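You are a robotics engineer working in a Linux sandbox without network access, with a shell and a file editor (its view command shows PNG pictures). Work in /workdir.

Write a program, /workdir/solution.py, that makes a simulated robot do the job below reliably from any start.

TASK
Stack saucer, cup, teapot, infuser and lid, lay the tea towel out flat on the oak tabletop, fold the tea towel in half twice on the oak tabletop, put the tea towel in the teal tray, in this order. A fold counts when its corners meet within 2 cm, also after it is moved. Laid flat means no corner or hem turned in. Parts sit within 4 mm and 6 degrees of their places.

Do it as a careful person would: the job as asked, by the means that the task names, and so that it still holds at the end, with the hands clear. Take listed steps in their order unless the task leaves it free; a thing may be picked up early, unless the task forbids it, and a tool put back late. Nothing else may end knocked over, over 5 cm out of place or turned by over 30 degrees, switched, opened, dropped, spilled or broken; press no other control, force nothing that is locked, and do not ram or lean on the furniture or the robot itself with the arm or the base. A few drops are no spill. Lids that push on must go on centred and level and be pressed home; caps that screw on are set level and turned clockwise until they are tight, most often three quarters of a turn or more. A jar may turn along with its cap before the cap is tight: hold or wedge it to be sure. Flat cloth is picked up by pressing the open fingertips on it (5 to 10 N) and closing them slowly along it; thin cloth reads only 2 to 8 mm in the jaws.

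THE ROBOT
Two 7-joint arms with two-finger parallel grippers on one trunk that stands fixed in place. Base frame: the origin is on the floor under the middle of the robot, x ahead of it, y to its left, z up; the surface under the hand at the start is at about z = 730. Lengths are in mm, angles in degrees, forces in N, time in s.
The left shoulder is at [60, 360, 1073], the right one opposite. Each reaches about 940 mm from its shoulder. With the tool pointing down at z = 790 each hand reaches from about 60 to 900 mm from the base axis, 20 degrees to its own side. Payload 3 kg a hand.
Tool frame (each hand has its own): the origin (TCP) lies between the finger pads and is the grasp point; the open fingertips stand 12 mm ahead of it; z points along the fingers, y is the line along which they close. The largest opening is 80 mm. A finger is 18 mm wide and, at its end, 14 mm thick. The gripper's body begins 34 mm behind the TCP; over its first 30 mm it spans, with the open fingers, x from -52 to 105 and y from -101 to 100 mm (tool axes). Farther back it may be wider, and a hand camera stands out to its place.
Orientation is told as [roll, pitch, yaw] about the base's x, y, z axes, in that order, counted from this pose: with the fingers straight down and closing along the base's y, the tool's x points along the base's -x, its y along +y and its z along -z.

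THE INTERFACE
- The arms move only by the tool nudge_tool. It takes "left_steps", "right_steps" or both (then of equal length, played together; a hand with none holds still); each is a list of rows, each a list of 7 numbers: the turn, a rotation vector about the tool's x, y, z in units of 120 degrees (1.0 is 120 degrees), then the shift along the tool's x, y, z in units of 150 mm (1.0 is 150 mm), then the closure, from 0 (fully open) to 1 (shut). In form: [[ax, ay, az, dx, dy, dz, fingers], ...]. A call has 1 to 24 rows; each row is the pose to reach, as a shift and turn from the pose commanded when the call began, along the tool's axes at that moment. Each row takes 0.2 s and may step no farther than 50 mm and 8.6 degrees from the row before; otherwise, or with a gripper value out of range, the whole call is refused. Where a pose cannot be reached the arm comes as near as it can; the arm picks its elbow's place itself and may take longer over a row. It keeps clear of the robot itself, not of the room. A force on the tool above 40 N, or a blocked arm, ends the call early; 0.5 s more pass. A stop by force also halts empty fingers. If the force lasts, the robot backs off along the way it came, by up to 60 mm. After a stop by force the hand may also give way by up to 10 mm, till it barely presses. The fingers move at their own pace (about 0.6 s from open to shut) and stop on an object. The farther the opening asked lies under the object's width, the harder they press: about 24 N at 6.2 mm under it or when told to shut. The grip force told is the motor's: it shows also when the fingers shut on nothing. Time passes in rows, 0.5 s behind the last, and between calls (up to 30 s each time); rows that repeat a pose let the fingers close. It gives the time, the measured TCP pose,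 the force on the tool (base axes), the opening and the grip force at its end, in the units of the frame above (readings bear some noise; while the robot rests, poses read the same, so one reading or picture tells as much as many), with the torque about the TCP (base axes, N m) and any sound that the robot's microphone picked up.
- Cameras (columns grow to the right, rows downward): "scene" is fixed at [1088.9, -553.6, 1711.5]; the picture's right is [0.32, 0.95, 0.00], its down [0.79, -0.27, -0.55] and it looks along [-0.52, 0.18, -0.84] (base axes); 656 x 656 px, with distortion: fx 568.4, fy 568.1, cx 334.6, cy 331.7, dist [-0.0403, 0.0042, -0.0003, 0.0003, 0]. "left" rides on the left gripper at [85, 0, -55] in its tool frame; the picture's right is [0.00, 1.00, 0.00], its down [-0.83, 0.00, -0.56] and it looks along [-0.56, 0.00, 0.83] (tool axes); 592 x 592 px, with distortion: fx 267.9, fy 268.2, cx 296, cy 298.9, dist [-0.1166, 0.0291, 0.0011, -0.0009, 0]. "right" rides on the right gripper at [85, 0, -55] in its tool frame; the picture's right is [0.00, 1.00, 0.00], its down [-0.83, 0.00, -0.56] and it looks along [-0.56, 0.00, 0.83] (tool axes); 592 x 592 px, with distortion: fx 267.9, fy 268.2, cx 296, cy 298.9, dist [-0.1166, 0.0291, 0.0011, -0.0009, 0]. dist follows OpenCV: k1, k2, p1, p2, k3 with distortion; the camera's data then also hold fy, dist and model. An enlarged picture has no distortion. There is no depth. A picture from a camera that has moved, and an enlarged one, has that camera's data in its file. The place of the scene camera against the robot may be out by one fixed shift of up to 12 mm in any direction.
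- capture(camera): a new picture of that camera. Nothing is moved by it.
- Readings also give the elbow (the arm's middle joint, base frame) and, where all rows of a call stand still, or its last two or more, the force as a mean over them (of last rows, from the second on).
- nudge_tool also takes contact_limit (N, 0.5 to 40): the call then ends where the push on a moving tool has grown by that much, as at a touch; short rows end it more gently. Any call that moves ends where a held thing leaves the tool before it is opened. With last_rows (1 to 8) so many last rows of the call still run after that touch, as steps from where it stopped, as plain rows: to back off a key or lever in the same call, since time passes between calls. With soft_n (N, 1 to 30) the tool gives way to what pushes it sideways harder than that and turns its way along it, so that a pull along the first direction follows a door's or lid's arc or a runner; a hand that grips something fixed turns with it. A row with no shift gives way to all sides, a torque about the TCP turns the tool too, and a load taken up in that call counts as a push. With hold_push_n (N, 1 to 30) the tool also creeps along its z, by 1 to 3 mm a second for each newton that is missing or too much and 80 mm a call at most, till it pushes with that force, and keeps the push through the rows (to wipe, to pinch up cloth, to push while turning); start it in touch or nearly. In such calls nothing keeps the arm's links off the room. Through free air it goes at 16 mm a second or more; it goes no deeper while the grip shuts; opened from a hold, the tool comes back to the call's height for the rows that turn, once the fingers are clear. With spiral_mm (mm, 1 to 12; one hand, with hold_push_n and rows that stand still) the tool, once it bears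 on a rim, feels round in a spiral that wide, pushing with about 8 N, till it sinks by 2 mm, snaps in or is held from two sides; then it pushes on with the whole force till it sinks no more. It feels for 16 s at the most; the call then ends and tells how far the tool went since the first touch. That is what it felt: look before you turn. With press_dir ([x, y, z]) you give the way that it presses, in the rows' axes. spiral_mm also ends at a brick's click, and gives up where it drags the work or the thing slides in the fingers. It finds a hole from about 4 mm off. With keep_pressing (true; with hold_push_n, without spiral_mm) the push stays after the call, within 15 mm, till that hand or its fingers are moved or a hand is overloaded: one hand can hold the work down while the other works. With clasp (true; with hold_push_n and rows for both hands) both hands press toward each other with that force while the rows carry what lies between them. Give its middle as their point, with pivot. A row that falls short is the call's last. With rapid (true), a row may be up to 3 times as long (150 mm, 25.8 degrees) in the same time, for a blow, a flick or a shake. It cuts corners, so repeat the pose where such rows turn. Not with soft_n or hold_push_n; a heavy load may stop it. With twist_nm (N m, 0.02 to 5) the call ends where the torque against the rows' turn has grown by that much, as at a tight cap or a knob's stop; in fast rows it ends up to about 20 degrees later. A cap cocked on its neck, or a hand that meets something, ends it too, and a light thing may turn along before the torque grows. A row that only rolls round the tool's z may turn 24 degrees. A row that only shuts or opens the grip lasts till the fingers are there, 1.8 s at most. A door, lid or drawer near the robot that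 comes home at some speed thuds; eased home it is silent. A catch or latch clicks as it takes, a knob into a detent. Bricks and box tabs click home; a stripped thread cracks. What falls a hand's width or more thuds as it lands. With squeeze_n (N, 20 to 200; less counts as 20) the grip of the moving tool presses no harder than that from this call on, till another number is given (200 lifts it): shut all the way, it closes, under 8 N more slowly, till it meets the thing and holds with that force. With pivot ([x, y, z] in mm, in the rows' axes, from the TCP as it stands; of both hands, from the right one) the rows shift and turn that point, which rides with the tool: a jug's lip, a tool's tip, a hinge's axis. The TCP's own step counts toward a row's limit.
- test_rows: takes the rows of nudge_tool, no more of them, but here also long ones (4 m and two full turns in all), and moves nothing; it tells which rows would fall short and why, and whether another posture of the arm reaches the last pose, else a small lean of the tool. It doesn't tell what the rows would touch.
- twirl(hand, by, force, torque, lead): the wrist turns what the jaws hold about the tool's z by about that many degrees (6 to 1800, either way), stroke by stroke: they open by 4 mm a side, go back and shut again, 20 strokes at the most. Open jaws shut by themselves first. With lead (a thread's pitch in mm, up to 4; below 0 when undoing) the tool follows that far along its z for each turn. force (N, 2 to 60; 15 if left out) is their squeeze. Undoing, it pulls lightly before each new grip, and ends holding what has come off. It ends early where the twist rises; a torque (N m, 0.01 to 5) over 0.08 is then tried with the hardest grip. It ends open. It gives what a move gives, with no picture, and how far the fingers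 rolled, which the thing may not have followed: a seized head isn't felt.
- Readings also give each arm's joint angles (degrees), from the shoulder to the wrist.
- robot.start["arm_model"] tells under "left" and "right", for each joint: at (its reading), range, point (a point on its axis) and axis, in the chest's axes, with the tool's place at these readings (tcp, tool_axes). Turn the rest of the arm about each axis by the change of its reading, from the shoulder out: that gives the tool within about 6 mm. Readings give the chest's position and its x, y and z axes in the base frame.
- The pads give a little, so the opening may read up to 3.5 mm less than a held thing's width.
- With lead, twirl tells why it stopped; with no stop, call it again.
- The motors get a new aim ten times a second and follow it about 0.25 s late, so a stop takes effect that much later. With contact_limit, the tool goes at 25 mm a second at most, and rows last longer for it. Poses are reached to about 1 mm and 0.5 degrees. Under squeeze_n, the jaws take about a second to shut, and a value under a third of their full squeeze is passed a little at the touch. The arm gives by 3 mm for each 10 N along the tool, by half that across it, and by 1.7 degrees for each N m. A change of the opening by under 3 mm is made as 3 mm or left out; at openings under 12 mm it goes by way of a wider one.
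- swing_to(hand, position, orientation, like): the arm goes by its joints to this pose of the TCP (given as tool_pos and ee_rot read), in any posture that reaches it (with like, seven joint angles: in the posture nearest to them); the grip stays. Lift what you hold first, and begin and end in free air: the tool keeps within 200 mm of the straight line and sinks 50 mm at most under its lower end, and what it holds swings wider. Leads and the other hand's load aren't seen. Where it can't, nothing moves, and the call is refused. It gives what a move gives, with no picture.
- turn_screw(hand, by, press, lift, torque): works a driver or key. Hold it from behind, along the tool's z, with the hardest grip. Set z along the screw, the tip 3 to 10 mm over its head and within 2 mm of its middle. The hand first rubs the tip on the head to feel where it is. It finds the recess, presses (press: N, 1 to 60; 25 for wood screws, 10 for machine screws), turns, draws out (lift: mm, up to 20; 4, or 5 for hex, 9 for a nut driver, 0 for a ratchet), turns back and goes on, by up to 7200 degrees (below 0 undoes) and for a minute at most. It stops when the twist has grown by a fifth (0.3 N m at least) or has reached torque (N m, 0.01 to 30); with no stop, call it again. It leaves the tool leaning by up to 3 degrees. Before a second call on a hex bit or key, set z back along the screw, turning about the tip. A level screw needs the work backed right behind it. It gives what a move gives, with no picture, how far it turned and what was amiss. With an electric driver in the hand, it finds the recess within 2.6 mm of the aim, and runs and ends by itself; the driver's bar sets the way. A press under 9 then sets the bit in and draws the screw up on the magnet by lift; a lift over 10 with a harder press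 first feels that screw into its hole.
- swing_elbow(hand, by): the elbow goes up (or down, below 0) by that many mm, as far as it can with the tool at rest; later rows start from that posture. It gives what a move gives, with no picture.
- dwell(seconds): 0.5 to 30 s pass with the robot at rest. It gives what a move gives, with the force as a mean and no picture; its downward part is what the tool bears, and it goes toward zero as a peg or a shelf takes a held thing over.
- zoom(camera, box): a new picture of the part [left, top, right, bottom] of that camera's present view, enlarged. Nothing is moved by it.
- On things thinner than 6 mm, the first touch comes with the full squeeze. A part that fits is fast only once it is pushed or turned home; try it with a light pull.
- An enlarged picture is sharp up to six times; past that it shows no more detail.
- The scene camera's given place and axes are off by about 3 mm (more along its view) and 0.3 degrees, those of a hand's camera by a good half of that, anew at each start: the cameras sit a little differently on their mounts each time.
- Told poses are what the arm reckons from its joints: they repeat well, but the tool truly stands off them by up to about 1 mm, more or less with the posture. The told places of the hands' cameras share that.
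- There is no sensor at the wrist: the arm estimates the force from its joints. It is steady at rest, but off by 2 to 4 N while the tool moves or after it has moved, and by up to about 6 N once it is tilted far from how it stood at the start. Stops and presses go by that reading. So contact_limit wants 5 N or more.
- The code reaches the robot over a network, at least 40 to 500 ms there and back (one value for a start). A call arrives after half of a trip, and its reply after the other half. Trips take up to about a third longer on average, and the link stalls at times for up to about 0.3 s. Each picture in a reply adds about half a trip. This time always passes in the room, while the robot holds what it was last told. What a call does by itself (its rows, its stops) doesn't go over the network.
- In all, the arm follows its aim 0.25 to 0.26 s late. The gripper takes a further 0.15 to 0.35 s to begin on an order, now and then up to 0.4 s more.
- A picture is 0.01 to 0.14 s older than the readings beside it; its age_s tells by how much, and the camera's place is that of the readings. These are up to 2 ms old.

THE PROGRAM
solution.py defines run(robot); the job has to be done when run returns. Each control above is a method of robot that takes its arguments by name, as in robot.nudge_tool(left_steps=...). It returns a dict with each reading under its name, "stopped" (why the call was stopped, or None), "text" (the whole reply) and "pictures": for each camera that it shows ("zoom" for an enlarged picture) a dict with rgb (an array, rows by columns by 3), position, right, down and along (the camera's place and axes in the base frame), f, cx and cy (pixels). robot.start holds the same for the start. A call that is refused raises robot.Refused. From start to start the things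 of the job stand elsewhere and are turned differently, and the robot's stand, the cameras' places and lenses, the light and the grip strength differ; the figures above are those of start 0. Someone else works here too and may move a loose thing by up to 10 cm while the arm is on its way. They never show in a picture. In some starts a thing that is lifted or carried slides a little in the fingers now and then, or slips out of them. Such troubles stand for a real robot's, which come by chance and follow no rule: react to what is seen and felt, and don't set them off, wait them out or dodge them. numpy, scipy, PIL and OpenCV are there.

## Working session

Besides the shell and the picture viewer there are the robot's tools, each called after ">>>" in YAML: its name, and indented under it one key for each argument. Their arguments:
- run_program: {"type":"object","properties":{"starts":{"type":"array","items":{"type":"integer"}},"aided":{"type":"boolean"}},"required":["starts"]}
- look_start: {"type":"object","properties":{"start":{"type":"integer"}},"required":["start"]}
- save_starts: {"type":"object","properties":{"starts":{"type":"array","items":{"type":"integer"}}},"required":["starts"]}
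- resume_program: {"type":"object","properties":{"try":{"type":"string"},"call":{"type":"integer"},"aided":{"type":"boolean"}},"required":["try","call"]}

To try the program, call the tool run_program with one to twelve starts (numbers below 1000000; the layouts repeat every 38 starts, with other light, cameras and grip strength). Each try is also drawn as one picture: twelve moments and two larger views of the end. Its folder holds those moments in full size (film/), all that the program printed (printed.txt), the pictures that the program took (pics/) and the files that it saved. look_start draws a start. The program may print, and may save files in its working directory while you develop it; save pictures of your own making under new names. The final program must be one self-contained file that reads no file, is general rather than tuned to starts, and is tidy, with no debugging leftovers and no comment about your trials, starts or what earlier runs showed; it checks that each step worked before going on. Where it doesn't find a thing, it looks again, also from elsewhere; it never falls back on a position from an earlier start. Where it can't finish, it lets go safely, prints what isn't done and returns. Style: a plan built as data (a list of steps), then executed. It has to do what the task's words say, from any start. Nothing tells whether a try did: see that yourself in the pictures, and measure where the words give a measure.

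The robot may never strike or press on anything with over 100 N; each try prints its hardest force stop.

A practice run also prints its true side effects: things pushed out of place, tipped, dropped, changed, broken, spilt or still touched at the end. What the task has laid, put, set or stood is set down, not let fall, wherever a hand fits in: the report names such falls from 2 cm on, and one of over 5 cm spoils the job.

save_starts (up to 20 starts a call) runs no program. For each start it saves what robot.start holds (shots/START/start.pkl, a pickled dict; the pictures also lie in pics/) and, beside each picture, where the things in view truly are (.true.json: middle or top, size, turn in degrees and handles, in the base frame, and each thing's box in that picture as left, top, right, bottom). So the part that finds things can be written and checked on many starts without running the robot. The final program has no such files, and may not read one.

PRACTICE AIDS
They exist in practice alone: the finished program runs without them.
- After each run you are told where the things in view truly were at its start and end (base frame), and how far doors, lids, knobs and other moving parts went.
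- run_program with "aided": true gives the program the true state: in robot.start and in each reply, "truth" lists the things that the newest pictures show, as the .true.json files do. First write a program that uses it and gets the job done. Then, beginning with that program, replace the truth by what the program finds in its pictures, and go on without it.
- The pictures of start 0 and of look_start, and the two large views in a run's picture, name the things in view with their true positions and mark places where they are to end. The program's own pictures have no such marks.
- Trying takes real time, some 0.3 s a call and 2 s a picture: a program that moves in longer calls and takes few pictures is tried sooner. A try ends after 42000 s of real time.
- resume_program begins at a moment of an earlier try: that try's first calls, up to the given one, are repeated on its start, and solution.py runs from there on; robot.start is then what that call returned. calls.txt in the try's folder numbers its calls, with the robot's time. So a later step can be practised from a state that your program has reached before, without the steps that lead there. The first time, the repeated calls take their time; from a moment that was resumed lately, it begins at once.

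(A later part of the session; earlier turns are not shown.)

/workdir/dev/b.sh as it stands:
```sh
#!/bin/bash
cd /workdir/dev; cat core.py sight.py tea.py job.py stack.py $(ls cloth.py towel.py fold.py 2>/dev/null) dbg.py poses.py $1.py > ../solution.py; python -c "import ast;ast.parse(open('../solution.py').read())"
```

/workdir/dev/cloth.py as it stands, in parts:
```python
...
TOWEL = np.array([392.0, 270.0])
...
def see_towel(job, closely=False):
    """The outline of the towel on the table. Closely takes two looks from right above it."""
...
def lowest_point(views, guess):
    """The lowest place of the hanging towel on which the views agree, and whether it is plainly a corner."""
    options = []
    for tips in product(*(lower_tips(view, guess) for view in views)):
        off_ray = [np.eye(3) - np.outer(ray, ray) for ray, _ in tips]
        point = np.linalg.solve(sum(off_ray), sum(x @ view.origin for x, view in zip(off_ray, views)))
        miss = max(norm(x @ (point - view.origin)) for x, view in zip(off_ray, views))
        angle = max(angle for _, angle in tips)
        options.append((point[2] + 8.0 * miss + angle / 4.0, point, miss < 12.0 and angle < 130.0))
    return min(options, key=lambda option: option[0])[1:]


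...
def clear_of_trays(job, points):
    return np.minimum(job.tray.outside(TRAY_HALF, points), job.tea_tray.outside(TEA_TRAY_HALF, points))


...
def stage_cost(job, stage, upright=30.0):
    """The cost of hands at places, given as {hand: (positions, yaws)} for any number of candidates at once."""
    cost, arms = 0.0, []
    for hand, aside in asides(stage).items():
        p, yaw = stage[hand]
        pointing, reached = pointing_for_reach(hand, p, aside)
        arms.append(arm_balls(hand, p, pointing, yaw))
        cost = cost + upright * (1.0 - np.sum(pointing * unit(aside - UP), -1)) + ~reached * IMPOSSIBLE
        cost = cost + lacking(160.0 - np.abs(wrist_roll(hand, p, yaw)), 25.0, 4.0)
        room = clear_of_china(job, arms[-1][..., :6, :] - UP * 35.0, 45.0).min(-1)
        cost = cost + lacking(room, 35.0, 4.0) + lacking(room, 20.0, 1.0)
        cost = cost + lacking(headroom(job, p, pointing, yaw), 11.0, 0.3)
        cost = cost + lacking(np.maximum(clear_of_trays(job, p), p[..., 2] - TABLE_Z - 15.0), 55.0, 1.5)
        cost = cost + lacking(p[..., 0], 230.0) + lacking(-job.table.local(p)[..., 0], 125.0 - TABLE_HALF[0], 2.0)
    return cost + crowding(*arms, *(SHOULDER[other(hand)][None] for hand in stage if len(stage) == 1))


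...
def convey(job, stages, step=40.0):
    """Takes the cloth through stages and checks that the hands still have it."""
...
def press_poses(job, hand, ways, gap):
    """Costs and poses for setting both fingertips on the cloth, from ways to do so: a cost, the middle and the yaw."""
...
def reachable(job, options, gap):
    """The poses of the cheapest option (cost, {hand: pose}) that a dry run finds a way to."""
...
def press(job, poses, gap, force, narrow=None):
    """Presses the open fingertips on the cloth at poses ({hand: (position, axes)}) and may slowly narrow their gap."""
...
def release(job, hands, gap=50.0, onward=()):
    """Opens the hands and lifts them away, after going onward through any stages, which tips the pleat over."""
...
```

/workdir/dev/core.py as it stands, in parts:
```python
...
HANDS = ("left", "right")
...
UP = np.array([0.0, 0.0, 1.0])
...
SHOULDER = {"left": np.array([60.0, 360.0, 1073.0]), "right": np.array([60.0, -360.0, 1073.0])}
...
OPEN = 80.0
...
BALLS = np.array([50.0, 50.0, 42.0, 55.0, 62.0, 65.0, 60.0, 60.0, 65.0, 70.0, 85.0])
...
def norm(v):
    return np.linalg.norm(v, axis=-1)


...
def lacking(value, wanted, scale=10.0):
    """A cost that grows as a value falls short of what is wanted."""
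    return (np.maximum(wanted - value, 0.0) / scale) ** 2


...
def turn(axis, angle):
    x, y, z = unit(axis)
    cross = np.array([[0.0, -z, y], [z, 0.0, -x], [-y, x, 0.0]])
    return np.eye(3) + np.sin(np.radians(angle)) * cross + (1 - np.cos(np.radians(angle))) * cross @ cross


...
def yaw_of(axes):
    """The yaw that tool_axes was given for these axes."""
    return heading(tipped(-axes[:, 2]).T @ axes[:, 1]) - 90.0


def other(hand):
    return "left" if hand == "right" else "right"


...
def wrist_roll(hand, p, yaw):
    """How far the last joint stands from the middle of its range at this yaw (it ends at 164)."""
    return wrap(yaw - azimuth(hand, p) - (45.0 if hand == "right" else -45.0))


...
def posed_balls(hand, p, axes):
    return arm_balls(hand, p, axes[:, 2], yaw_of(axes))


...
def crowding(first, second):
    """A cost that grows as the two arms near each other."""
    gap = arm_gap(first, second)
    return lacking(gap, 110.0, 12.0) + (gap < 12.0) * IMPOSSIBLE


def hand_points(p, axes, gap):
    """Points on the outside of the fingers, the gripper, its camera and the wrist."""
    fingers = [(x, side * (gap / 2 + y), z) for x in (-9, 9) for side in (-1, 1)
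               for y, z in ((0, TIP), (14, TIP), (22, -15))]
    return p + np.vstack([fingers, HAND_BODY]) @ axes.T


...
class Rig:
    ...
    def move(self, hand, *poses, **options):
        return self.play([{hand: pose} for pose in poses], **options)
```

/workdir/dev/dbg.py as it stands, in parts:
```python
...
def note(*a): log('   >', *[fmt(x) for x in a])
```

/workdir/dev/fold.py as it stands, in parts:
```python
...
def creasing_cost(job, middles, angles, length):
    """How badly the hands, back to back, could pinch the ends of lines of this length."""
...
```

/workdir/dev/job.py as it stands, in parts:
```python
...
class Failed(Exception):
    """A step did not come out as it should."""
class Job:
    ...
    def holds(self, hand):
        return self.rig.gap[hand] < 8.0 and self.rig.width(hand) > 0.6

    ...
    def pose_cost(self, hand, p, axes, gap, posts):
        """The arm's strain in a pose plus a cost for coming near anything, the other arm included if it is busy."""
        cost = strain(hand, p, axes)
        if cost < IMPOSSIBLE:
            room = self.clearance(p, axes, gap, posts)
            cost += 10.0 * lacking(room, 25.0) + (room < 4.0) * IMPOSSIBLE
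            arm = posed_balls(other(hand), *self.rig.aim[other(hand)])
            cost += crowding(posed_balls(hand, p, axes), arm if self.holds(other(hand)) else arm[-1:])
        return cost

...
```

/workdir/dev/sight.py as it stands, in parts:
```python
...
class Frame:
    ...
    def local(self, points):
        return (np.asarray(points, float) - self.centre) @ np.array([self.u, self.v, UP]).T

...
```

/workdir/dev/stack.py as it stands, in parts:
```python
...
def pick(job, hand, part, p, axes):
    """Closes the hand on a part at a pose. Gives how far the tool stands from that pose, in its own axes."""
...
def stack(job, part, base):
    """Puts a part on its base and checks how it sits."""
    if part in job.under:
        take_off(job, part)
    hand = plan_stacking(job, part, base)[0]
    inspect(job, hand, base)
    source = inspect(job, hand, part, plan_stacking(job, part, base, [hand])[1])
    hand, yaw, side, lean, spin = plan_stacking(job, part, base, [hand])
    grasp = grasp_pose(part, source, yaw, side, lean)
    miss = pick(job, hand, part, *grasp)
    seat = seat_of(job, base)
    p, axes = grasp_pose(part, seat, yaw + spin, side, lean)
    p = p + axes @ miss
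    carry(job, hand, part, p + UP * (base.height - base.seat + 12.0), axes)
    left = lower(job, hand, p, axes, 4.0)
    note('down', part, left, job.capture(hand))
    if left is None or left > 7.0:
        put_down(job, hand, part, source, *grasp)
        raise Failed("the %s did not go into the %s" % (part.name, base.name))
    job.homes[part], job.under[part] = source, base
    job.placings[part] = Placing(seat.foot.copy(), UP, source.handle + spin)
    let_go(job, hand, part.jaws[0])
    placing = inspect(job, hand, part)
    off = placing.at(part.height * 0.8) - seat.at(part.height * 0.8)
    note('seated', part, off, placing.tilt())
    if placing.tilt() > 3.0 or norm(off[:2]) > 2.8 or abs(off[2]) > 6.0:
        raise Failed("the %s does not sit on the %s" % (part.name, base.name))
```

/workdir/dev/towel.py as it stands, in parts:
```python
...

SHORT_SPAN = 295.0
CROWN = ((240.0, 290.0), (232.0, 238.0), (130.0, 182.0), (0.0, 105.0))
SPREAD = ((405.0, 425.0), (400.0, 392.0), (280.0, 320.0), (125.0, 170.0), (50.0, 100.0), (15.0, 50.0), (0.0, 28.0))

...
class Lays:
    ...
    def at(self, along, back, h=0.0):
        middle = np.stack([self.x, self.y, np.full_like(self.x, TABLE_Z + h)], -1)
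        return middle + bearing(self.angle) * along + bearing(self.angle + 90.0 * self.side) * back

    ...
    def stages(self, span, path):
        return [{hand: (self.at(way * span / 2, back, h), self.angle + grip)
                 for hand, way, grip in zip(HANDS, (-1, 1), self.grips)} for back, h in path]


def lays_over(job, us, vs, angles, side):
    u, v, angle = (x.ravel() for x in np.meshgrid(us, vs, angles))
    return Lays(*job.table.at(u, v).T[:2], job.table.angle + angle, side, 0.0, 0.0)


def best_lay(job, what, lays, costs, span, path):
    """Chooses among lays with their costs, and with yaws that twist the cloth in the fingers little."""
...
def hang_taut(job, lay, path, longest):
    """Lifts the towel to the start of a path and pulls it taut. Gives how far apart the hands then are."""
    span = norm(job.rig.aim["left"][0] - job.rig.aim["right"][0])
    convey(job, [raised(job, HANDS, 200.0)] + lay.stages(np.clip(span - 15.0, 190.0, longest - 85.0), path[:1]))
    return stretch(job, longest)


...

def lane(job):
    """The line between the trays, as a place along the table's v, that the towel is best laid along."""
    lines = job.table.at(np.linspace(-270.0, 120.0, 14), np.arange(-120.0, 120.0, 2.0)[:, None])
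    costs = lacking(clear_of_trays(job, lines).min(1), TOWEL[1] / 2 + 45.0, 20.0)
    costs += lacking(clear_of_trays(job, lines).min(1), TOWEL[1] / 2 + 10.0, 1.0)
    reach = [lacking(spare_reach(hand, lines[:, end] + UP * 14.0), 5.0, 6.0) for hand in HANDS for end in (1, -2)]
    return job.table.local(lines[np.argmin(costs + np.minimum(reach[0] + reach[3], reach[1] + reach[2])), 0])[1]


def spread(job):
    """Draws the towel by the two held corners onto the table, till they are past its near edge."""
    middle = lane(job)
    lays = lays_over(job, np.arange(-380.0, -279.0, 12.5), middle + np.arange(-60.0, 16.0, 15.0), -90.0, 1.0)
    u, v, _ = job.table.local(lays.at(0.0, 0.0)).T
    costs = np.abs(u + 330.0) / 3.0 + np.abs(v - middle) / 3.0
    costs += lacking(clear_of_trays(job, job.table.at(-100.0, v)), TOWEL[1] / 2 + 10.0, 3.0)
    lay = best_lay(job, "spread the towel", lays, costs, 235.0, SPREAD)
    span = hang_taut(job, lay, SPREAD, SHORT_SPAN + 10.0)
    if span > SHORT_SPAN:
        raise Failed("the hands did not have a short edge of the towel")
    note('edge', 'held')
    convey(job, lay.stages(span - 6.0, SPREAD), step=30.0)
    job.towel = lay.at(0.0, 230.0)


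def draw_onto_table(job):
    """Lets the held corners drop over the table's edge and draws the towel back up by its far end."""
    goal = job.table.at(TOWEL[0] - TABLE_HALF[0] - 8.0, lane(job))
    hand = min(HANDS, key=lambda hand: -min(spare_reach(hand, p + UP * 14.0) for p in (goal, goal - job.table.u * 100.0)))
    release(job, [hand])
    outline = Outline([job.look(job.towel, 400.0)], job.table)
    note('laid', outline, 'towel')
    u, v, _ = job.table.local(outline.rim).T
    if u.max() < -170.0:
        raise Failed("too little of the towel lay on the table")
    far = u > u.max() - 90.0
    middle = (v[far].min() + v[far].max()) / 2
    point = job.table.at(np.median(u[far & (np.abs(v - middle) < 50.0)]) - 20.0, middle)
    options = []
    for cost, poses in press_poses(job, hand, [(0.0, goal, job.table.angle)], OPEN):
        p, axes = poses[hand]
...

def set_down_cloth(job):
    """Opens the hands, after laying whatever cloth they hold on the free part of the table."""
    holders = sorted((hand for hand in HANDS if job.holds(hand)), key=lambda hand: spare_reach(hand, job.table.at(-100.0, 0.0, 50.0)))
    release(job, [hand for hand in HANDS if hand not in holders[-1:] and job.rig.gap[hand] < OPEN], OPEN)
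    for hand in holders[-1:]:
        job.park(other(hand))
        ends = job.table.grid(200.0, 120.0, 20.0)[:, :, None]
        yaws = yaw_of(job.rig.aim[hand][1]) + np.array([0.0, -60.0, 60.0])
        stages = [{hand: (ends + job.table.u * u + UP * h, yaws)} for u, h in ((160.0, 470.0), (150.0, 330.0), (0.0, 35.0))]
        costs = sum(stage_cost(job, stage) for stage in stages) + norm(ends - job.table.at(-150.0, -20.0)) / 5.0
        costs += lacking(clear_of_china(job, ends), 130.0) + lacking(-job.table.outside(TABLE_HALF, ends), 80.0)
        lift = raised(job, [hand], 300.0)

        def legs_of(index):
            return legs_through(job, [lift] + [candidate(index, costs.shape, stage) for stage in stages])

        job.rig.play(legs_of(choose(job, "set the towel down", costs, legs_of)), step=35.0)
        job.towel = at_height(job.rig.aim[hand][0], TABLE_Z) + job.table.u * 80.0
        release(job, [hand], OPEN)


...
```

```bash
cd /workdir/runs; for s in 3 0 10; do echo == $s; grep -E '^   > (STATE|FAILED|flat|laid|air|lowest|crown|edge|tips|stretch|END|station)|STOP' 042_start$s/log.txt | cut -c1-210 | head -24; done; cat ../dev/plan1.py ../dev/plan3.py
```

```text
== 3
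   > STATE 0 8.30
   > flat [22.5, 5.9, 0.0] -15.24 [171.5, 183.6] [0.9, 32.2, 31.3, 16.4] 24.94 TRUE[[-59,19,1],[-82,-68,12],[-72,0,40],[97,97,1]] 0.29
   > station left 0 4.92 [-120.0, -20.0, 345.0]
   > lowest [577.8, -74.9, 1203.2] LOW3[549,-130,1185] next+35 True length 339.12
   > lowest [547.4, -134.5, 1183.4] LOW3[549,-131,1185] next+35 True length 357.97
   > air 0.00 1.80 l:c1@25 r:c3@19 sides[106,313,93,263] 
   > station right 0 25.26 [-80.0, -60.0, 390.0]
   > lowest [550.1, -33.3, 1127.5] LOW1[550,-33,1125] next+109 True length 455.43
   > air 0.00 1.80 l:c1@20 r:c3@19 sides[168,199,272,341] 
   > crown cost 11.41 (left right)
   > stretch 475.02 TRUE[[-169,35,122],[-118,217,305],[-176,-97,111],[-120,-276,295]] 0.3
   > crown l:c1@18 r:c3@20 sides[263,373,262,359]
   > tips [-45.0, -125.0, 0.0] (([162.0, 66.0] 80) ([-10.0, 13.0] 95) ([-27.0, -127.0] 96)) TRUE[[-13,13,3],[124,106,1],[-31,-129,1],[121,-273,103]] 0.46
#75 nudge_tool L[6] [674.4, 43.3, 1149.6] [-1.5, -18.4, -86.3] F[-1.6, -2.0, 0.4] w2.9/7 R[6] [673.4, -207.8, 1155.3] [12.1, -13.9, 48.4] F[-0.1, 3.5, -0.4] w1.8/23 t=128.0 real=23 STOP stopped in row 5 (right 
   > stretch 251.17 TRUE[[157,-107,81],[68,82,60],[56,95,392],[50,-173,424]] 0.1
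   > edge l:c2@28 r:c3@19 sides[209,332,269,365]
   > laid outline(83% sure 1.00) TRUE[[11,-164,2],[4,111,1],[-349,96,-2],[-297,-136,-95]] 0.84
   > STATE 1 167.20
   > flat [-84.8, -23.9, 0.0] 1.61 [399.9, 274.0] [1.1, 2.9, 3.4, 3.8] 3.87 TRUE[[118,-154,3],[112,121,1],[-285,110,1],[-279,-163,3]] 1.0
   > flat [-83.9, -21.1, 0.0] 1.67 [399.2, 274.2] [1.6, 3.9, 3.7, 3.4] 3.08 TRUE[[118,-154,3],[112,121,1],[-285,110,1],[-279,-163,3]] 1.0
   > END 302.20
== 0
   > STATE 0 7.60
   > flat [11.1, -9.6, 0.0] 38.74 [226.8, 119.3] [27.9, 15.2, 36.6, 12.1] 25.88 TRUE[[-73,0,7],[-113,-64,1],[-33,-48,28],[109,95,1]] 0.26
   > station right 0 51.29 [-40.0, 100.0, 390.0]
   > lowest [581.7, -347.7, 1140.2] LOW1[580,-345,1142] next+81 True length 442.61
   > air 0.00 1.90 l:c1@18 r:c3@33 sides[138,223,199,324] 
   > crown cost 9.93 (left)
#29 nudge_tool L[6] [342.0, -260.1, 1020.4] [0.2, -0.1, -89.9] F[-0.8, -3.1, -0.4] w1.9/23 R[6] [341.4, -697.3, 1016.9] [0.3, -0.1, 90.2] F[-2.2, 3.5, -1.2] w2.9/3 t=59.6 real=47 STOP stopped in row 5 (right ha
   > stretch 437.21 TRUE[[-243,-6,122],[-220,153,303],[-193,-165,97],[-235,-280,267]] 0.22
   > crown l:c1@18 r:c3@30 sides[242,379,209,310]
   > tips [-145.0, 25.0, 0.0] (([-107.0, -139.0] 94) ([76.0, -232.0] 54) ([108.0, 205.0] 46) ([-118.0, 40.0] 94)) TRUE[[-119,37,1],[20,151,112],[-107,-147,1],[6,-204,1]] 0.43
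#41 nudge_tool R[10] [468.1, -379.9, 745.5] [0.0, -9.7, 38.0] F[-1.75, 0.54, 8.49] w2.5/10 t=87.1 real=134 STOP stopped in row 10 (right hand): the force on the tool passed its limit at 49 N (the readings are f
#42 nudge_tool R[4] [467.9, -380.3, 745.3] [0.0, -9.7, 38.0] F[-2.85, 0.67, 9.63] w2.5/10 t=88.9 real=20 STOP stopped in row 4 (right hand): the force on the tool passed its limit at 51 N (the readings are from
   > FAILED no way was found to spread the towel 90.00
   > station left 0 22.61 [-80.0, 100.0, 300.0]
   > lowest [536.0, -323.1, 1062.5] LOW3[539,-325,1058] next+72 True length 427.64
   > air 0.00 2.10 l:c1@17 r:c3@24 sides[193,354,85,237] 
   > crown cost 9.93 (left right)
   > stretch 472.90 TRUE[[-256,-6,125],[-221,169,303],[-269,-161,113],[-220,-336,304]] 0.26
   > crown l:c1@17 r:c3@24 sides[252,383,263,377]
   > tips [-145.0, 25.0, 0.0] (([-122.0, 59.0] 97) ([-97.0, -108.0] 95) ([47.0, -165.0] 126) ([100.0, -160.0] 92) ([60.0, 61.0] 67) ([106.0, 228.0] 38)) TRUE[[-123,57,1],[20,168,114],[-97,-116,1],[34,-139,3]] 0
#85 nudge_tool R[10] [465.5, -356.8, 745.1] [-0.2, -10.0, 41.1] F[-2.34, 0.3, 8.0] w34.0/0 t=154.2 real=19 STOP stopped in row 7 (right hand): the force on the tool passed its limit at 50 N (the readings are fr
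   > FAILED no way was found to spread the towel 158.00
   > station left 0 22.61 [-80.0, 100.0, 300.0]
   > lowest [471.4, -444.9, 1037.5] LOW3[459,-352,1033] next+97 False length 471.47
== 10
   > STATE 0 7.90
   > flat [21.6, -5.9, 0.0] 25.97 [197.0, 129.2] [26.9, 15.0, 74.7, 3.8] 61.11 TRUE[[-81,3,1],[-101,-74,7],[-28,-54,37],[65,109,1]] 0.21
   > station left 0 4.92 [-120.0, -20.0, 345.0]
   > lowest [625.8, 61.8, 1169.4] LOW3[624,60,1168] next+47 True length 365.57
   > air 0.00 2.00 l:c1@40 r:c3@20 sides[79,314,101,312] 
   > station right 0 10.05 [-80.0, 20.0, 390.0]
   > lowest [568.7, 139.7, 1143.0] LOW1[570,137,1141] next+99 True length 434.25
   > air 0.00 2.00 l:c1@18 r:c3@21 sides[106,187,248,342] 
   > crown cost 8.87 (left right)
#47 nudge_tool L[7] [380.4, 101.6, 1016.9] [-0.1, -0.1, -45.3] F[1.7, -5.3, -0.9] w2.0/40 R[7] [710.1, -227.7, 1019.3] [0.2, -0.1, 135.0] F[-2.1, 4.3, 1.9] w2.0/41 t=77.0 real=64 STOP stopped in row 7 (right ha
   > stretch 465.99 TRUE[[-251,1,100],[-220,168,298],[-180,-159,124],[-221,-330,303]] 0.29
   > crown l:c1@18 r:c3@21 sides[260,372,250,388]
   > tips [-145.0, 25.0, 0.0] (([-85.0, 52.0] 93) ([-18.0, -82.0] 126) ([76.0, 1.0] 2) ([66.0, -13.0] 136) ([109.0, 216.0] 69)) TRUE[[-88,52,1],[23,169,111],[27,-117,1],[61,-68,12]] 0.35
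   > FAILED the towel's next corner did not show 87.70
   > station left 0 4.92 [-120.0, -20.0, 345.0]
   > lowest [570.4, -9.3, 1109.3] LOW3[570,-20,1107] next+102 True length 425.83
   > air 0.00 1.80 l:c1@18 r:c3@32 sides[256,321,122,228] 
   > crown cost 8.87 (left right)
   > stretch 475.67 TRUE[[-205,-3,105],[-221,171,301],[-179,-152,105],[-208,-305,318]] 0.27
   > crown l:c1@17 r:c3@32 sides[262,380,264,370]
   > tips [-145.0, 25.0, 0.0] (([-36.0, -127.0] 95) ([108.0, 224.0] 59) ([47.0, 192.0] 130) ([-95.0, 20.0] 93)) TRUE[[-98,19,1],[23,173,111],[-39,-132,1],[-11,-231,29]] 0.37
#89 nudge_tool L[6] [609.5, 254.5, 1154.5] [0.4, -18.4, -45.1] F[-0.6, -2.1, -1.3] w2.0/41 R[6] [778.5, 85.0, 1152.5] [-34.2, -18.4, 128.2] F[0.6, -1.7, 1.4] w2.9/8 t=149.9 real=18 STOP stopped in row 4 (right 
   > stretch 239.36 TRUE[[57,-146,395],[50,115,431],[4,93,91],[74,-148,69]] 0.1
   > edge l:c1@17 r:c0@28 sides[263,343,252,326]
import sys,numpy as np,time
G={'__name__':'sol'}; exec(compile(open('/workdir/solution.py').read(),'solution.py','exec'),G); globals().update(G)
class R: pass
def mk(n):
    G['START']=n; job=Job.__new__(Job); job.placings={}; job.cornered=set(); job.rig=R(); G['setup'](job)
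    job.rig.aim={h:(at_height(SHOULDER[h]+bearing(a)*350,1090.),tool_axes(a)) for h,a in(('left',50),('right',-50))}; job.rig.gap=dict(left=80,right=80); job.rig.width=lambda h:80
    return job
def pin(job,fr,L,gap):
    ends=[fr.at(u,0) for u in(INSET-L/2,L/2-INSET)]; o=[]
    for f in HANDS:
        for c,p in press_pairs(job,{f:[(0.,ends[0],fr.angle)],other(f):[(0.,ends[1],fr.angle)]},gap):
            o.append((c+15*sum(np.dot(a[:,0],fr.centre-q)>0 for q,a in p.values()),p))
    if not o: return None
    c,p=min(o,key=lambda x:x[0]); job.rig.aim.update(p)
    return '%d '%c+' '.join('%s%d/%d'%(h[0],wrap(yaw_of(a)-job.table.angle),np.degrees(np.arccos(-a[2,2]*.99999))) for h,(q,a) in p.items())
if __name__=='sol' or 1:
  for n in (0,4,32,1,3,26,7,2,10,9,12):
    job=mk(n); T=job.table; ln=lane(job); t=time.time()
    s='%d lane%d p1 %s'%(n,ln,pin(job,Frame(T.at(-88,ln),T.angle+90),270,50.))
    if 'None' not in s:
        lays,c=fold_lays(job,196.,fold_path(194.,55.),lambda m,cr:np.minimum(creasing_cost(job,m,cr,196.),80.)); l=lays[np.argmin(c)]; m=l.at(0,90.); cr=float(l.angle-90*l.side)
        s+=' | lay1 %d mid%s crease%d (%d)'%(c.min(),T.local(m)[:2].astype(int),wrap(cr-T.angle),creasing_cost(job,m,cr,196.)); s+=' p2 %s'%pin(job,Frame(m,cr),196,76.)
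        if 'None' not in s:
            lays,c=fold_lays(job,135.,fold_path(116.,110.),lambda m,cr:boarding_cost(job,m,cr)); l=lays[np.argmin(c)]; s+=' | lay2 %d mid%s crease%d'%(c.min(),T.local(l.at(0,60.))[:2].astype(int),wrap(l.angle-90*l.side-T.angle))
    print(s,'%.1fs'%(time.time()-t))
src=open('/workdir/dev/plan1.py').read().split("if __name__")[0]; exec(src)
for n in (0,4):
  for hd in (0,45):
    job=mk(n); T=job.table
    job.placings={p:pl for p,pl in job.placings.items() if p.name!='other'}
    for pl in job.placings.values(): pl.handle=hd
    print(n,'handles',hd,'lane',lane(job))
    for v in (-30,-10,10):
        print('  v',v,[ (u,sk,pin(job,Frame(T.at(u,v),T.angle+90+sk),270,50.)) for u in (-88,-65,-40) for sk in (0,8) if pin(job,Frame(T.at(u,v),T.angle+90+sk),270,50.)])
```

```bash
cd /workdir; cat dev/crop.py; grep -E 'MISS|capture|zoom|> fold|> tray' runs/061_start*/log.txt | cut -c1-200
```

```text
import cv2,numpy as np,sys
ims=[]; S=int(sys.argv[2]); n=int(sys.argv[1])
for f in sys.argv[3:]:
    im=cv2.imread(f); h=cv2.cvtColor(im,cv2.COLOR_BGR2HSV); m=((h[...,0]>20)&(h[...,0]<34)&(h[...,1]>170)).astype(np.uint8)
    k,l,st,c=cv2.connectedComponentsWithStats(m)
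    if k>1:
        i=1+np.argmax(st[1:,4]); x,y=(st[i,:2]+st[i,2:4]//2); r=max(int(max(st[i,2:4])*0.58),40)
        im=cv2.copyMakeBorder(im,400,400,400,400,0)[y+400-r:y+400+r,x+400-r:x+400+r]
    im=cv2.resize(im,(S,S),interpolation=cv2.INTER_CUBIC); cv2.putText(im,f.split('/')[1][4:]+' '+f[-7:-4],(3,13),0,0.45,(0,0,255),1); ims.append(im)
while len(ims)%n: ims.append(0*ims[0])
cv2.imwrite('/workdir/view/a.png',np.vstack([np.hstack(ims[i:i+n]) for i in range(0,len(ims),n)]))
   > MISS narrow [[186,-134,2],[179,142,1],[-185,134,1],[-179,-142,3]] f1 [365,364] max 458 w [] t 185.1
   > MISS hang [[-9,132,38],[-2,-128,36],[-2,-139,35],[12,135,37]] f1 [21,11] max 274 w [3.2, 3.2] t 193.1
   > MISS brush [[-1,133,1],[-4,-125,2],[-4,-142,1],[9,133,1]] f1 [10,17] max 275 w [3.2, 3.2] t 195.6
   > MISS down [[-1,138,5],[-4,-137,1],[1,-139,1],[5,138,1]] f1 [7,5] max 277 w [3.2, 3.2] t 198.3
#20 capture right real=2 
#22 capture right real=4 
   > fold [-177.1, -62.6, 2.0] [-176.7, -62.1, 0.0] -180.87 [199.8, 276.1] ([6.1, 2.7, 1.6, 0.9] 4.09) TRUE[[-80,-201,5],[-77,74,1],[-82,76,1],[-86,-201,1]] 0.5
   > MISS fold [[-1,138,5],[-4,-137,1],[1,-139,1],[5,138,1]] f1 [7,5] max 277 w [] t 213.8
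   > MISS narrow [[0,119,4],[-4,-119,2],[0,-120,1],[5,121,1]] f1 [6,4] max 241 w [] t 228.0
   > MISS pinch2 [[1,120,5],[-4,-119,2],[-1,-121,1],[4,121,1]] f1 [5,4] max 242 w [6.8, 6.1] t 238.0
   > MISS hang [[4,-34,57],[-6,27,70],[-3,32,61],[6,-26,49]] f1 [11,11] max 66 w [6.1, 6.5] t 240.9
   > MISS brush [[30,-10,1],[-23,6,12],[-25,11,12],[19,-7,1]] f1 [11,5] max 60 w [5.8, 6.5] t 245.3
   > MISS down [[9,-12,1],[-7,6,6],[-10,16,1],[7,-10,1]] f1 [2,12] max 33 w [6.1, 6.5] t 247.2
#42 capture right real=2 
#44 capture right real=2 
   > fold [5.5, -27.8, 2.0] [4.7, -27.7, 0.0] -39.35 [141.3, 197.6] ([7.7, 6.2, 4.4, 4.3] 6.53) TRUE[[33,62,1],[15,82,4],[13,90,1],[31,63,1]] 0.26
   > MISS fold [[10,-12,1],[-8,8,4],[-10,16,1],[8,-11,1]] f1 [2,9] max 34 w [] t 263.6
#57 capture left real=2 
   > MISS slid [[16,-16,1],[-10,11,3],[-12,18,1],[5,-13,1]] f1 [12,8] max 44 w [] t 287.1
   > MISS narrow [[16,-17,1],[-10,10,3],[-13,18,1],[6,-12,1]] f1 [11,9] max 45 w [] t 303.8
   > MISS scoop [[17,-16,1],[-10,10,3],[-12,18,1],[6,-12,1]] f1 [12,8] max 45 w [13.0] t 308.2
#68 capture right real=2 
   > MISS rim [[16,-15,1],[-4,4,4],[-14,20,1],[2,-9,1]] f1 [15,20] max 46 w [12.6] t 310.8
   > MISS in [[5,-2,5],[9,-7,10],[-3,8,9],[-11,1,5]] f1 [16,19] max 21 w [12.6] t 313.1
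#75 capture right real=3 
   > tray [-102.0, -81.1, 2.0] [106.3, 77.0, 2.0] TRUE[[27,-238,5],[25,-244,10],[30,-226,10],[20,-224,5]] 0.27
   > MISS tray [[5,-2,5],[9,-7,10],[-3,8,10],[-11,1,5]] f1 [16,19] max 21 w [] t 318.6
```

```bash
cd /workdir; d=runs/061_start3/shots; python dev/crop.py 2 500 $d/020.png $d/042.png $d/057.png $d/075.png
```

```text
(no output)
```

View /workdir/view/a.png

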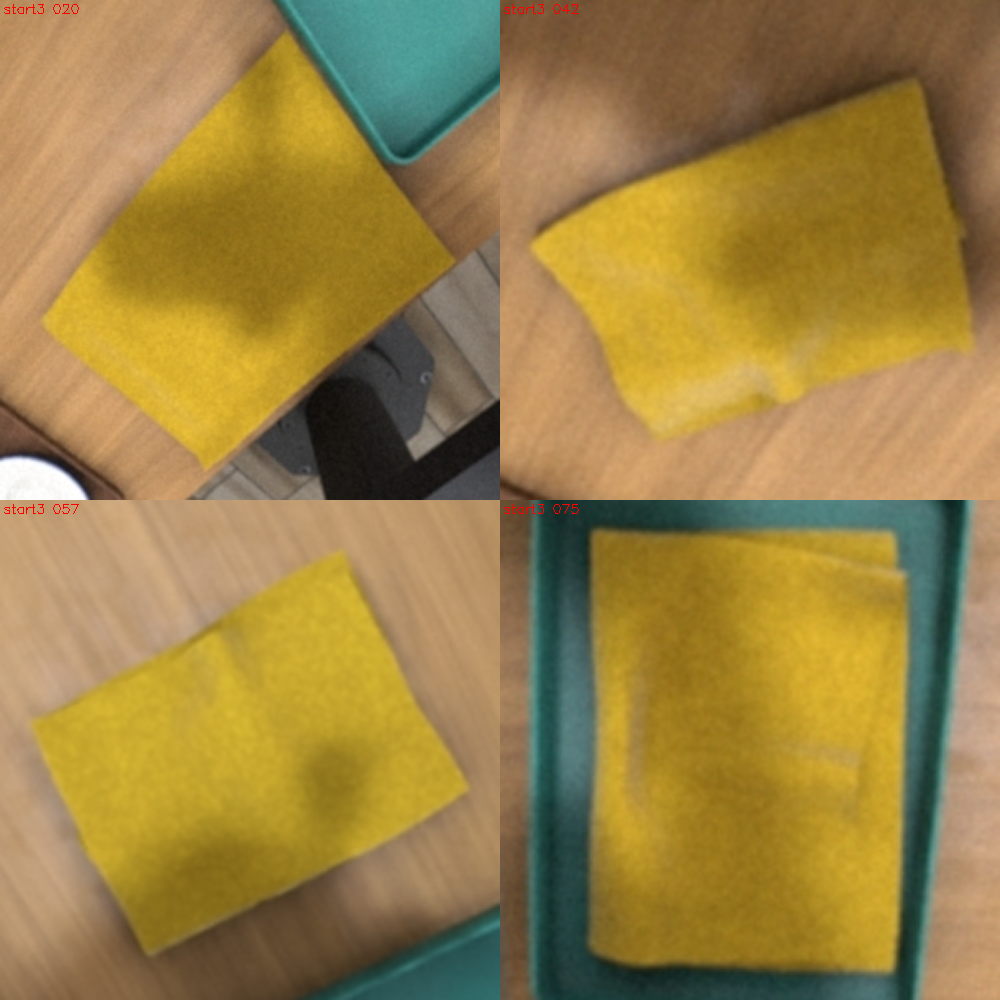

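```bash
cd /workdir/dev; cp towel.py towel_061.py; cp cloth.py cloth_061.py; cp fold.py fold_061.py
python - <<'E'
import re
def sub(f,a,b):
    s=open(f).read(); assert s.count(a)==1,(f,a,s.count(a)); open(f,'w').write(s.replace(a,b))
# columns
sub('core.py','''def hand_points(p, axes, gap):''','''def column_cost(balls):
    """A cost that grows as a hand nears the columns that the arms stand on."""
    hand = balls[..., :5, :]
    room = np.min([norm((hand - top)[..., :2]) - BALLS[:5] for top in SHOULDER.values()], 0)
    return lacking(np.maximum(room, hand[..., 2] - 1050.0).min(-1), 125.0, 3.0)


def hand_points(p, axes, gap):''')
sub('job.py','''            cost += crowding(posed_balls(hand, p, axes), arm if self.holds(other(hand)) else arm[-1:])''',
'''            balls = posed_balls(hand, p, axes)
            cost += crowding(balls, arm if self.holds(other(hand)) else arm[-1:]) + column_cost(balls)''')
sub('cloth.py','''        cost = cost + lacking(160.0 - np.abs(wrist_roll(hand, p, yaw)), 25.0, 4.0)''',
'''        cost = cost + lacking(160.0 - np.abs(wrist_roll(hand, p, yaw)), 25.0, 4.0) + column_cost(arms[-1])''')
# name clashes with the dev hook
s=open('stack.py').read(); s=s.replace('    miss = pick(job','    offset = pick(job').replace('axes @ miss','axes @ offset'); open('stack.py','w').write(s)
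s=open('cloth.py').read(); s=s.replace('        miss = max(norm(x @','        apart = max(norm(x @').replace('8.0 * miss + angle / 4.0, point, miss < 12.0','8.0 * apart + angle / 4.0, point, apart < 12.0'); open('cloth.py','w').write(s)
sub('towel.py','(125.0, 170.0), (50.0, 100.0), (15.0, 50.0), (0.0, 28.0))','(125.0, 180.0), (50.0, 108.0), (15.0, 62.0), (0.0, 40.0))')
s=open('towel.py').read()
a=s.index('def lane(job):'); b=s.index('def set_down_cloth(job):')
s=s[:a]+'''def lane(job):
    """The line between the trays, as a place along the table's v, that the towel is best laid along and folded on."""
    vs = np.arange(-120.0, 120.0, 4.0)
    lines = job.table.at(np.linspace(-270.0, 120.0, 14), vs[:, None])
    room = clear_of_trays(job, lines).min(1)
    costs = lacking(room, TOWEL[1] / 2 + 45.0, 20.0) + lacking(room, TOWEL[1] / 2 + 10.0, 1.0)
    costs += creasing_cost(job, job.table.at(FLAT_AT, vs), np.full_like(vs, job.table.angle + 90.0), TOWEL[1]) / 4.0
    return vs[np.argmin(costs)]


def spread(job):
    """Draws the towel by the two held corners onto the table, and lets them drop just past its near edge."""
    middle = lane(job)
    lays = lays_over(job, np.arange(-342.0, -279.0, 12.0), middle + np.arange(-48.0, 25.0, 12.0), -90.0, 1.0)
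    u, v, _ = job.table.local(lays.at(0.0, 0.0)).T
    costs = np.abs(u + 318.0) / 2.0 + np.abs(v - middle) / 2.0
    costs += lacking(clear_of_trays(job, job.table.at(-100.0, v)), TOWEL[1] / 2 + 10.0, 3.0)
    lay = best_lay(job, "spread the towel", lays, costs, 235.0, SPREAD)
    span = hang_taut(job, lay, SPREAD, SHORT_SPAN + 10.0)
    if span > SHORT_SPAN:
        raise Failed("the hands did not have a short edge of the towel")
    note('edge', 'held')
    convey(job, lay.stages(span - 6.0, SPREAD), step=30.0)
    release(job, HANDS)
    job.towel = lay.at(0.0, 200.0)


def slide(job, ways, shift, turned=0.0):
    """Presses on the cloth in one of some ways (a cost, the middle, the yaw) and slides it, turning as well."""
    posts, options = job.posts(), []
    for hand in HANDS:
        for cost, poses in press_poses(job, hand, ways, OPEN):
            p, axes = poses[hand]
            final = turn(UP, turned) @ axes
            if abs(wrist_roll(hand, p + shift, yaw_of(final)) - wrist_roll(hand, p, yaw_of(axes)) - turned) < 120.0:
                options.append((cost + job.pose_cost(hand, p + shift, final, OPEN, posts), poses))
    poses = reachable(job, options, OPEN)
    (hand, (_, axes)), = poses.items()
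    press(job, poses, OPEN, 6.5)
    job.rig.move(hand, (job.rig.aim[hand][0] + shift, turn(UP, turned) @ axes), (), step=13.0, swing=7.0,
                 hold_push_n=6.5, press_dir=[float(x) for x in -axes[2]])
    release(job, [hand], OPEN)


def draw_onto_table(job):
    """Draws the towel by its far end until the near end has come up over the table's edge."""
    outline = see_towel(job)
    note('laid', outline, 'towel')
    u, v, _ = job.table.local(outline.rim).T
    if u.max() < -170.0:
        raise Failed("too little of the towel lay on the table")
    middles = [np.mean([v[band].min(), v[band].max()]) if band.any() else 0.0
               for band in (np.abs(u - u.max() + 60.0) < 30.0, np.abs(u + 240.0) < 20.0)]
    end = np.median(u[(u > u.max() - 90.0) & (np.abs(v - middles[0]) < 60.0) | (u == u.max())])
    skew = np.clip(np.degrees(np.arctan2(middles[0] - middles[1], max(end + 180.0, 150.0))), -10.0, 10.0)
    point = job.table.at(end - 20.0, middles[0])
    goal = job.table.at(FLAT_AT + TOWEL[0] / 2 - 20.0, np.clip(lane(job), middles[0] - 25.0, middles[0] + 25.0))
    note('draw', skew, job.table.local(point), job.table.local(goal))
    slide(job, [(0.0, point, job.table.angle + skew)], goal - point, -skew)
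    job.towel = goal - job.table.u * 180.0


'''+s[b:]
s=s.replace('SHORT_SPAN = 295.0\n','SHORT_SPAN = 295.0\nFLAT_AT = -78.0\n')
open('towel.py','w').write(s)
E
sed -n '/^def set_down_cloth/,$p' towel.py | head -5; grep -n "def slide" -A3 fold.py; cd ../runs; for s in 1 2 9 12 19 26 32 4; do echo == $s; grep -E '^   > (STATE|FAILED|flat|laid|edge|END)' 042_start$s/log.txt | cut -c1-190 | tail -n +3 | head -12; done
```

```text
def set_down_cloth(job):
    """Opens the hands, after laying whatever cloth they hold on the free part of the table."""
    holders = sorted((hand for hand in HANDS if job.holds(hand)), key=lambda hand: spare_reach(hand, job.table.at(-100.0, 0.0, 50.0)))
    release(job, [hand for hand in HANDS if hand not in holders[-1:] and job.rig.gap[hand] < OPEN], OPEN)
    for hand in holders[-1:]:
36:def slide(job, frame, goal):
37-    """Presses on the middle of the folded towel and slides it, turning as well, from one frame to another."""
38-    posts, options, turned = job.posts(), [], wrap(goal.angle - frame.angle)
39-    for hand in HANDS:
== 1
   > edge l:c1@17 r:c0@29 sides[263,357,265,330]
   > laid outline(81% sure 1.00) TRUE[[-274,-149,-89],[-329,71,41],[20,78,3],[10,-197,3]] 0.85
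   > STATE 1 163.10
   > flat [-82.6, -38.5, 0.0] -1.25 [394.2, 270.6] [5.1, 1.8, 2.7, 4.8] 4.05 TRUE[[-282,-167,1],[-280,105,1],[116,96,3],[111,-179,3]] 1.0
   > flat [-81.5, -38.0, 0.0] -1.14 [393.7, 270.6] [4.2, 2.3, 1.8, 4.2] 3.16 TRUE[[-282,-167,1],[-280,105,1],[116,96,3],[111,-179,3]] 1.0
   > END 301.50
== 2
   > FAILED the hanging corner was not gripped 99.90
   > FAILED the hanging corner was not gripped 120.50
   > FAILED the hanging corner was not gripped 144.00
   > edge l:c1@15 r:c0@27 sides[268,355,268,332]
   > laid outline(76% sure 1.00) TRUE[[-370,-144,-1],[-315,61,-123],[-25,115,1],[-21,-163,1]] 0.83
   > STATE 4 251.80
   > flat [-83.0, -20.8, 0.0] 0.30 [400.2, 274.4] [5.0, 1.0, 3.1, 3.8] 3.27 TRUE[[-281,-156,1],[-285,114,1],[113,119,1],[115,-159,1]] 1.0
   > flat [-83.7, -20.8, 0.0] 0.32 [399.1, 274.4] [4.3, 0.9, 2.5, 3.5] 3.03 TRUE[[-281,-156,1],[-285,114,1],[113,119,1],[115,-159,1]] 1.0
   > END 382.40
== 9
   > FAILED the hanging corner was not gripped 78.40
   > edge l:c1@23 r:c0@28 sides[275,327,258,332]
   > laid outline(57% sure 1.00) TRUE[[-387,-147,-1],[-305,20,-146],[-164,81,1],[-34,-132,1]] 0.66
   > STATE 2 180.60
   > flat [-85.1, -36.7, 0.0] 9.83 [396.0, 236.5] [5.0, 0.6, 3.7, 42.5] 29.87 TRUE[[-259,-182,1],[-304,83,-10],[3,107,1],[131,-115,1]] 0.87
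   > edge l:c3@16 r:c2@22 sides[247,329,260,377]
   > laid outline(72% sure 1.00) TRUE[[-31,99,1],[-91,-117,1],[-390,-146,0],[-304,48,-121]] 0.8
   > STATE 3 300.40
   > flat [-83.9, -21.8, 0.0] -1.82 [399.1, 273.7] [4.0, 3.7, 46.0, 8.0] 32.20 TRUE[[111,108,1],[52,-105,1],[-286,-153,1],[-284,118,1]] 0.99
   > flat [-83.6, -21.3, 0.0] -1.68 [399.0, 274.0] [3.5, 3.6, 45.9, 8.1] 32.20 TRUE[[111,108,1],[52,-105,1],[-286,-153,1],[-284,118,1]] 0.99
   > END 419.50
== 12
   > FAILED the hanging corner was not gripped 73.50
   > edge l:c2@27 r:c3@20 sides[229,329,266,343]
   > laid outline(61% sure 1.00) TRUE[[-28,-122,3],[-113,136,1],[-351,1,-177],[-394,-166,24]] 0.72
   > STATE 2 172.00
   > flat [-79.5, -54.4, 0.0] 14.22 [398.3, 276.6] [26.3, 11.0, 1.3, 10.1] 18.88 TRUE[[147,-137,3],[74,122,1],[-303,26,-1],[-238,-204,36]] 0.98
   > flat [-80.0, -53.7, 0.0] 14.14 [397.8, 276.3] [28.5, 12.4, 2.3, 10.6] 21.93 TRUE[[147,-137,3],[74,122,1],[-303,26,-1],[-238,-204,36]] 0.98
   > END 308.00
== 19
   > FAILED the towel's next corner did not show 94.50
   > FAILED the hanging corner was not gripped 118.80
   > FAILED the towel's next corner was not gripped 187.40
   > FAILED the towel slipped out of the fingers 231.60
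== 26
   > FAILED the towel's next corner did not show 109.80
   > FAILED the towel's next corner did not show 157.00
   > edge l:c2@35 r:c3@27 sides[262,309,266,361]
   > laid outline(89% sure 1.00) TRUE[[64,-188,1],[46,88,3],[-295,66,0],[-308,-191,-40]] 0.89
   > STATE 3 273.40
   > flat [-81.6, -43.5, 0.0] 4.72 [398.5, 274.4] [4.7, 4.8, 2.7, 2.4] 3.79 TRUE[[128,-165,1],[104,110,3],[-286,79,2],[-267,-192,4]] 1.0
   > flat [-81.4, -42.4, 0.0] 4.78 [398.1, 274.8] [4.5, 4.7, 2.0, 2.3] 3.56 TRUE[[128,-165,1],[104,110,3],[-286,79,2],[-267,-192,4]] 1.0
== 32
   > FAILED no way was found to spread the towel 110.30
   > FAILED the towel's next corner did not show 164.80
   > FAILED the hanging corner was not gripped 193.20
== 4
   > edge l:c1@22 r:c0@30 sides[247,376,252,321]
   > laid outline(78% sure 1.00) TRUE[[-343,-62,-118],[-357,135,54],[12,135,1],[-49,-102,1]] 0.85
   > STATE 1 125.80
   > flat [-83.4, 25.4, 0.0] -5.15 [397.7, 272.4] [8.3, 5.0, 26.5, 0.9] 18.27 TRUE[[-295,-86,1],[-263,167,27],[130,142,1],[66,-95,1]] 0.98
   > flat [-82.0, 25.9, 0.0] -5.10 [397.7, 271.7] [8.4, 3.3, 26.9, 0.9] 18.39 TRUE[[-295,-86,1],[-263,167,27],[130,142,1],[66,-95,1]] 0.98
```

```bash
cd /workdir/runs; for s in 2 9 12 19 32 7 1 4 26; do echo == $s; grep -E '^   > (air|lowest)' 042_start$s/log.txt | cut -c6-120; done; tail -5 042_start10/log.txt | cut -c1-400;  tail -4 042_start4/log.txt | cut -c1-300
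```

```text
== 2
lowest [605.7, -23.7, 1189.0] LOW3[605,-24,1190] next+68 True length 343.53
lowest [605.4, -21.6, 1186.7] LOW3[606,-24,1190] next+67 True length 345.84
air 0.00 1.90 l:c1@40 r:c3@17 sides[105,290,128,299] 
lowest [582.3, 69.2, 1123.9] LOW1[592,-14,1124] next+110 False length 463.44
air 0.00 0.00 l:c1@85 r:c3@17 sides[161,217,272,351] 
lowest [680.2, 7.8, 1092.5] LOW1[664,9,1112] next+100 False length 487.00
air 0.00 0.00 l:c1@25 r:c3@18 sides[127,239,249,391] 
lowest [650.8, 21.4, 1113.5] LOW1[634,-2,1137] next+114 False length 464.96
air 0.00 0.00 l:c1@34 r:c3@18 sides[144,178,252,328] 
lowest [636.4, -9.3, 1121.8] LOW1[638,-11,1120] next+103 True length 454.43
air 0.00 1.90 l:c1@16 r:c3@17 sides[134,196,260,366] 
== 9
lowest [629.3, -97.9, 1181.3] LOW3[633,-91,1181] next+76 True length 352.76
air 0.00 1.90 l:c1@50 r:c3@21 sides[95,260,138,219] 
lowest [584.1, 48.2, 1133.4] LOW1[595,24,1139] next+79 False length 452.26
air 0.00 0.00 l:c1@30 r:c3@21 sides[110,311,189,369] 
lowest [596.6, -61.5, 1125.3] LOW1[596,-65,1123] next+89 True length 453.80
air 0.00 1.90 l:c1@22 r:c3@22 sides[139,268,238,389] 
lowest [676.0, 39.9, 1160.7] LOW3[676,39,1159] next+79 True length 422.55
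air 0.00 1.90 l:c3@18 r:c1@36 sides[172,301,101,219] 
== 12
lowest [621.6, -88.7, 1156.8] LOW3[622,-83,1158] next+67 True length 388.52
air 0.00 1.90 l:c1@34 r:c3@20 sides[111,282,91,300] 
lowest [670.4, 97.2, 1108.9] LOW1[628,118,1131] next+104 False length 471.31
air 0.00 0.00 l:c1@46 r:c3@19 sides[130,224,259,338] 
lowest [662.9, 79.6, 1113.2] LOW1[677,59,1116] next+93 False length 464.90
air 0.00 1.80 l:c1@29 r:c3@21 sides[102,229,255,385] 
== 19
lowest [509.8, -146.3, 1145.1] LOW3[509,-149,1146] next+69 True length 393.83
air 0.00 2.00 l:c1@25 r:c3@28 sides[173,300,94,198] 
lowest [529.5, -45.6, 1136.5] LOW1[533,-45,1136] next+87 True length 444.21
air 0.00 1.60 l:c1@28 r:c3@32 sides[139,227,249,376] 
lowest [534.7, -78.5, 1120.6] LOW1[530,-58,1120] next+83 True length 456.46
air 0.00 0.00 l:c1@27 r:c3@33 sides[120,257,233,391] 
lowest [573.4, -66.7, 1142.6] LOW1[574,-61,1142] next+93 True length 437.65
air 0.00 2.00 l:c1@16 r:c3@33 sides[120,223,255,372] 
lowest [553.7, -27.8, 1137.8] LOW1[556,-25,1138] next+82 True length 446.39
air 0.00 1.60 l:c1@34 r:c3@33 sides[152,221,245,378] 
== 32
lowest [457.6, -172.3, 1220.5] LOW3[456,-175,1218] next+42 True length 364.16
air 0.00 1.90 l:c3@25 r:c1@25 sides[186,334,133,216] 
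lowest [503.4, -323.2, 1099.7] LOW1[502,-319,1102] next+101 True length 438.65
air 0.00 1.90 l:c3@24 r:c1@11 sides[131,233,236,334] 
lowest [493.4, -193.6, 1101.9] LOW1[491,-195,1104] next+85 True length 433.36
air 0.00 1.60 l:c3@22 r:c1@38 sides[137,236,224,369] 
lowest [390.5, -236.8, 1069.0] LOW1[425,-298,1077] next+100 True length 469.09
air 0.00 0.00 l:c3@23 r:c1@65 sides[123,221,251,355] 
== 7
lowest [630.5, 30.9, 1205.5] LOW3[628,34,1204] next+53 True length 381.57
air 0.00 2.00 l:c3@22 r:c1@30 sides[142,320,137,290] 
lowest [497.0, -93.9, 1093.9] LOW1[496,-94,1094] next+87 True length 445.51
air 0.00 2.00 l:c3@23 r:c1@20 sides[137,260,222,357] 
lowest [660.7, -100.2, 1111.8] LOW3[656,-99,1110] next+107 True length 467.66
air 0.00 1.30 l:c3@23 r:c1@22 sides[265,372,155,226] 
== 1
lowest [633.2, -130.5, 1188.0] LOW3[632,-130,1188] next+45 True length 350.87
lowest [631.7, -133.7, 1188.9] LOW3[632,-129,1188] next+45 True length 350.39
air 0.00 1.80 l:c1@20 r:c3@21 sides[153,275,90,185] 
lowest [517.6, -97.9, 1132.7] LOW1[516,-96,1131] next+103 True length 447.61
air 0.00 1.80 l:c1@17 r:c3@22 sides[128,219,255,354] 
== 4
lowest [604.3, -260.7, 1143.1] LOW1[604,-253,1144] next+72 True length 435.99
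air 0.00 2.00 l:c1@27 r:c3@11 sides[155,295,179,355] 
== 26
lowest [465.6, -151.4, 1195.1] LOW3[447,-134,1207] next+53 False length 347.31
lowest [445.8, -133.8, 1207.6] LOW3[446,-135,1207] next+53 True length 330.01
air 0.00 1.70 l:c1@44 r:c3@28 sides[63,245,116,267] 
lowest [448.8, -89.8, 1129.1] LOW1[450,-88,1129] next+107 True length 451.46
air 0.00 2.00 l:c1@20 r:c3@27 sides[129,189,268,331] 
lowest [450.7, -88.2, 1119.3] LOW1[457,-101,1115] next+107 True length 461.27
air 0.00 2.00 l:c1@23 r:c3@27 sides[140,226,270,352] 
lowest [522.8, -86.4, 1134.5] LOW1[545,-117,1131] next+106 True length 449.06
air -12.00 1.70 l:c1@31 r:c3@26 sides[146,169,265,322] 
#160 test_rows  real=5  right hand would fall short: row 1, 2, 3, 4, 5, 6, 7 (row 1: the arm would meet the other arm; short by 136.0 mm and 20.0 degrees; another posture of the arm reaches the last pose)
#161 test_rows  real=4  right hand would fall short: row 1, 2, 3, 4, 5, 6, 7 (row 1: the arm would meet the other arm; short by 136.0 mm and 20.0 degrees; another posture of the arm reaches the last pose)
#162 test_rows  real=5  right hand would fall short: row 1, 2, 3, 4, 5, 6, 7 (row 1: the arm would meet the other arm; short by 136.0 mm and 20.0 degrees; another posture of the arm reaches the last pose)
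#163 test_rows  real=4  right hand would fall short: row 1, 2, 3, 4, 5, 6, 7 (row 1: the arm would meet the other arm; short by 136.0 mm and 20.0 degrees; another posture of the arm reaches the last pose)
   > FAILED no place was found to hang the towel 160.60
  File "solution.py", line 1381, in reachable
    raise Failed("the hands do not get to the towel")
<run_path>.Failed: the hands do not get to the towel
```

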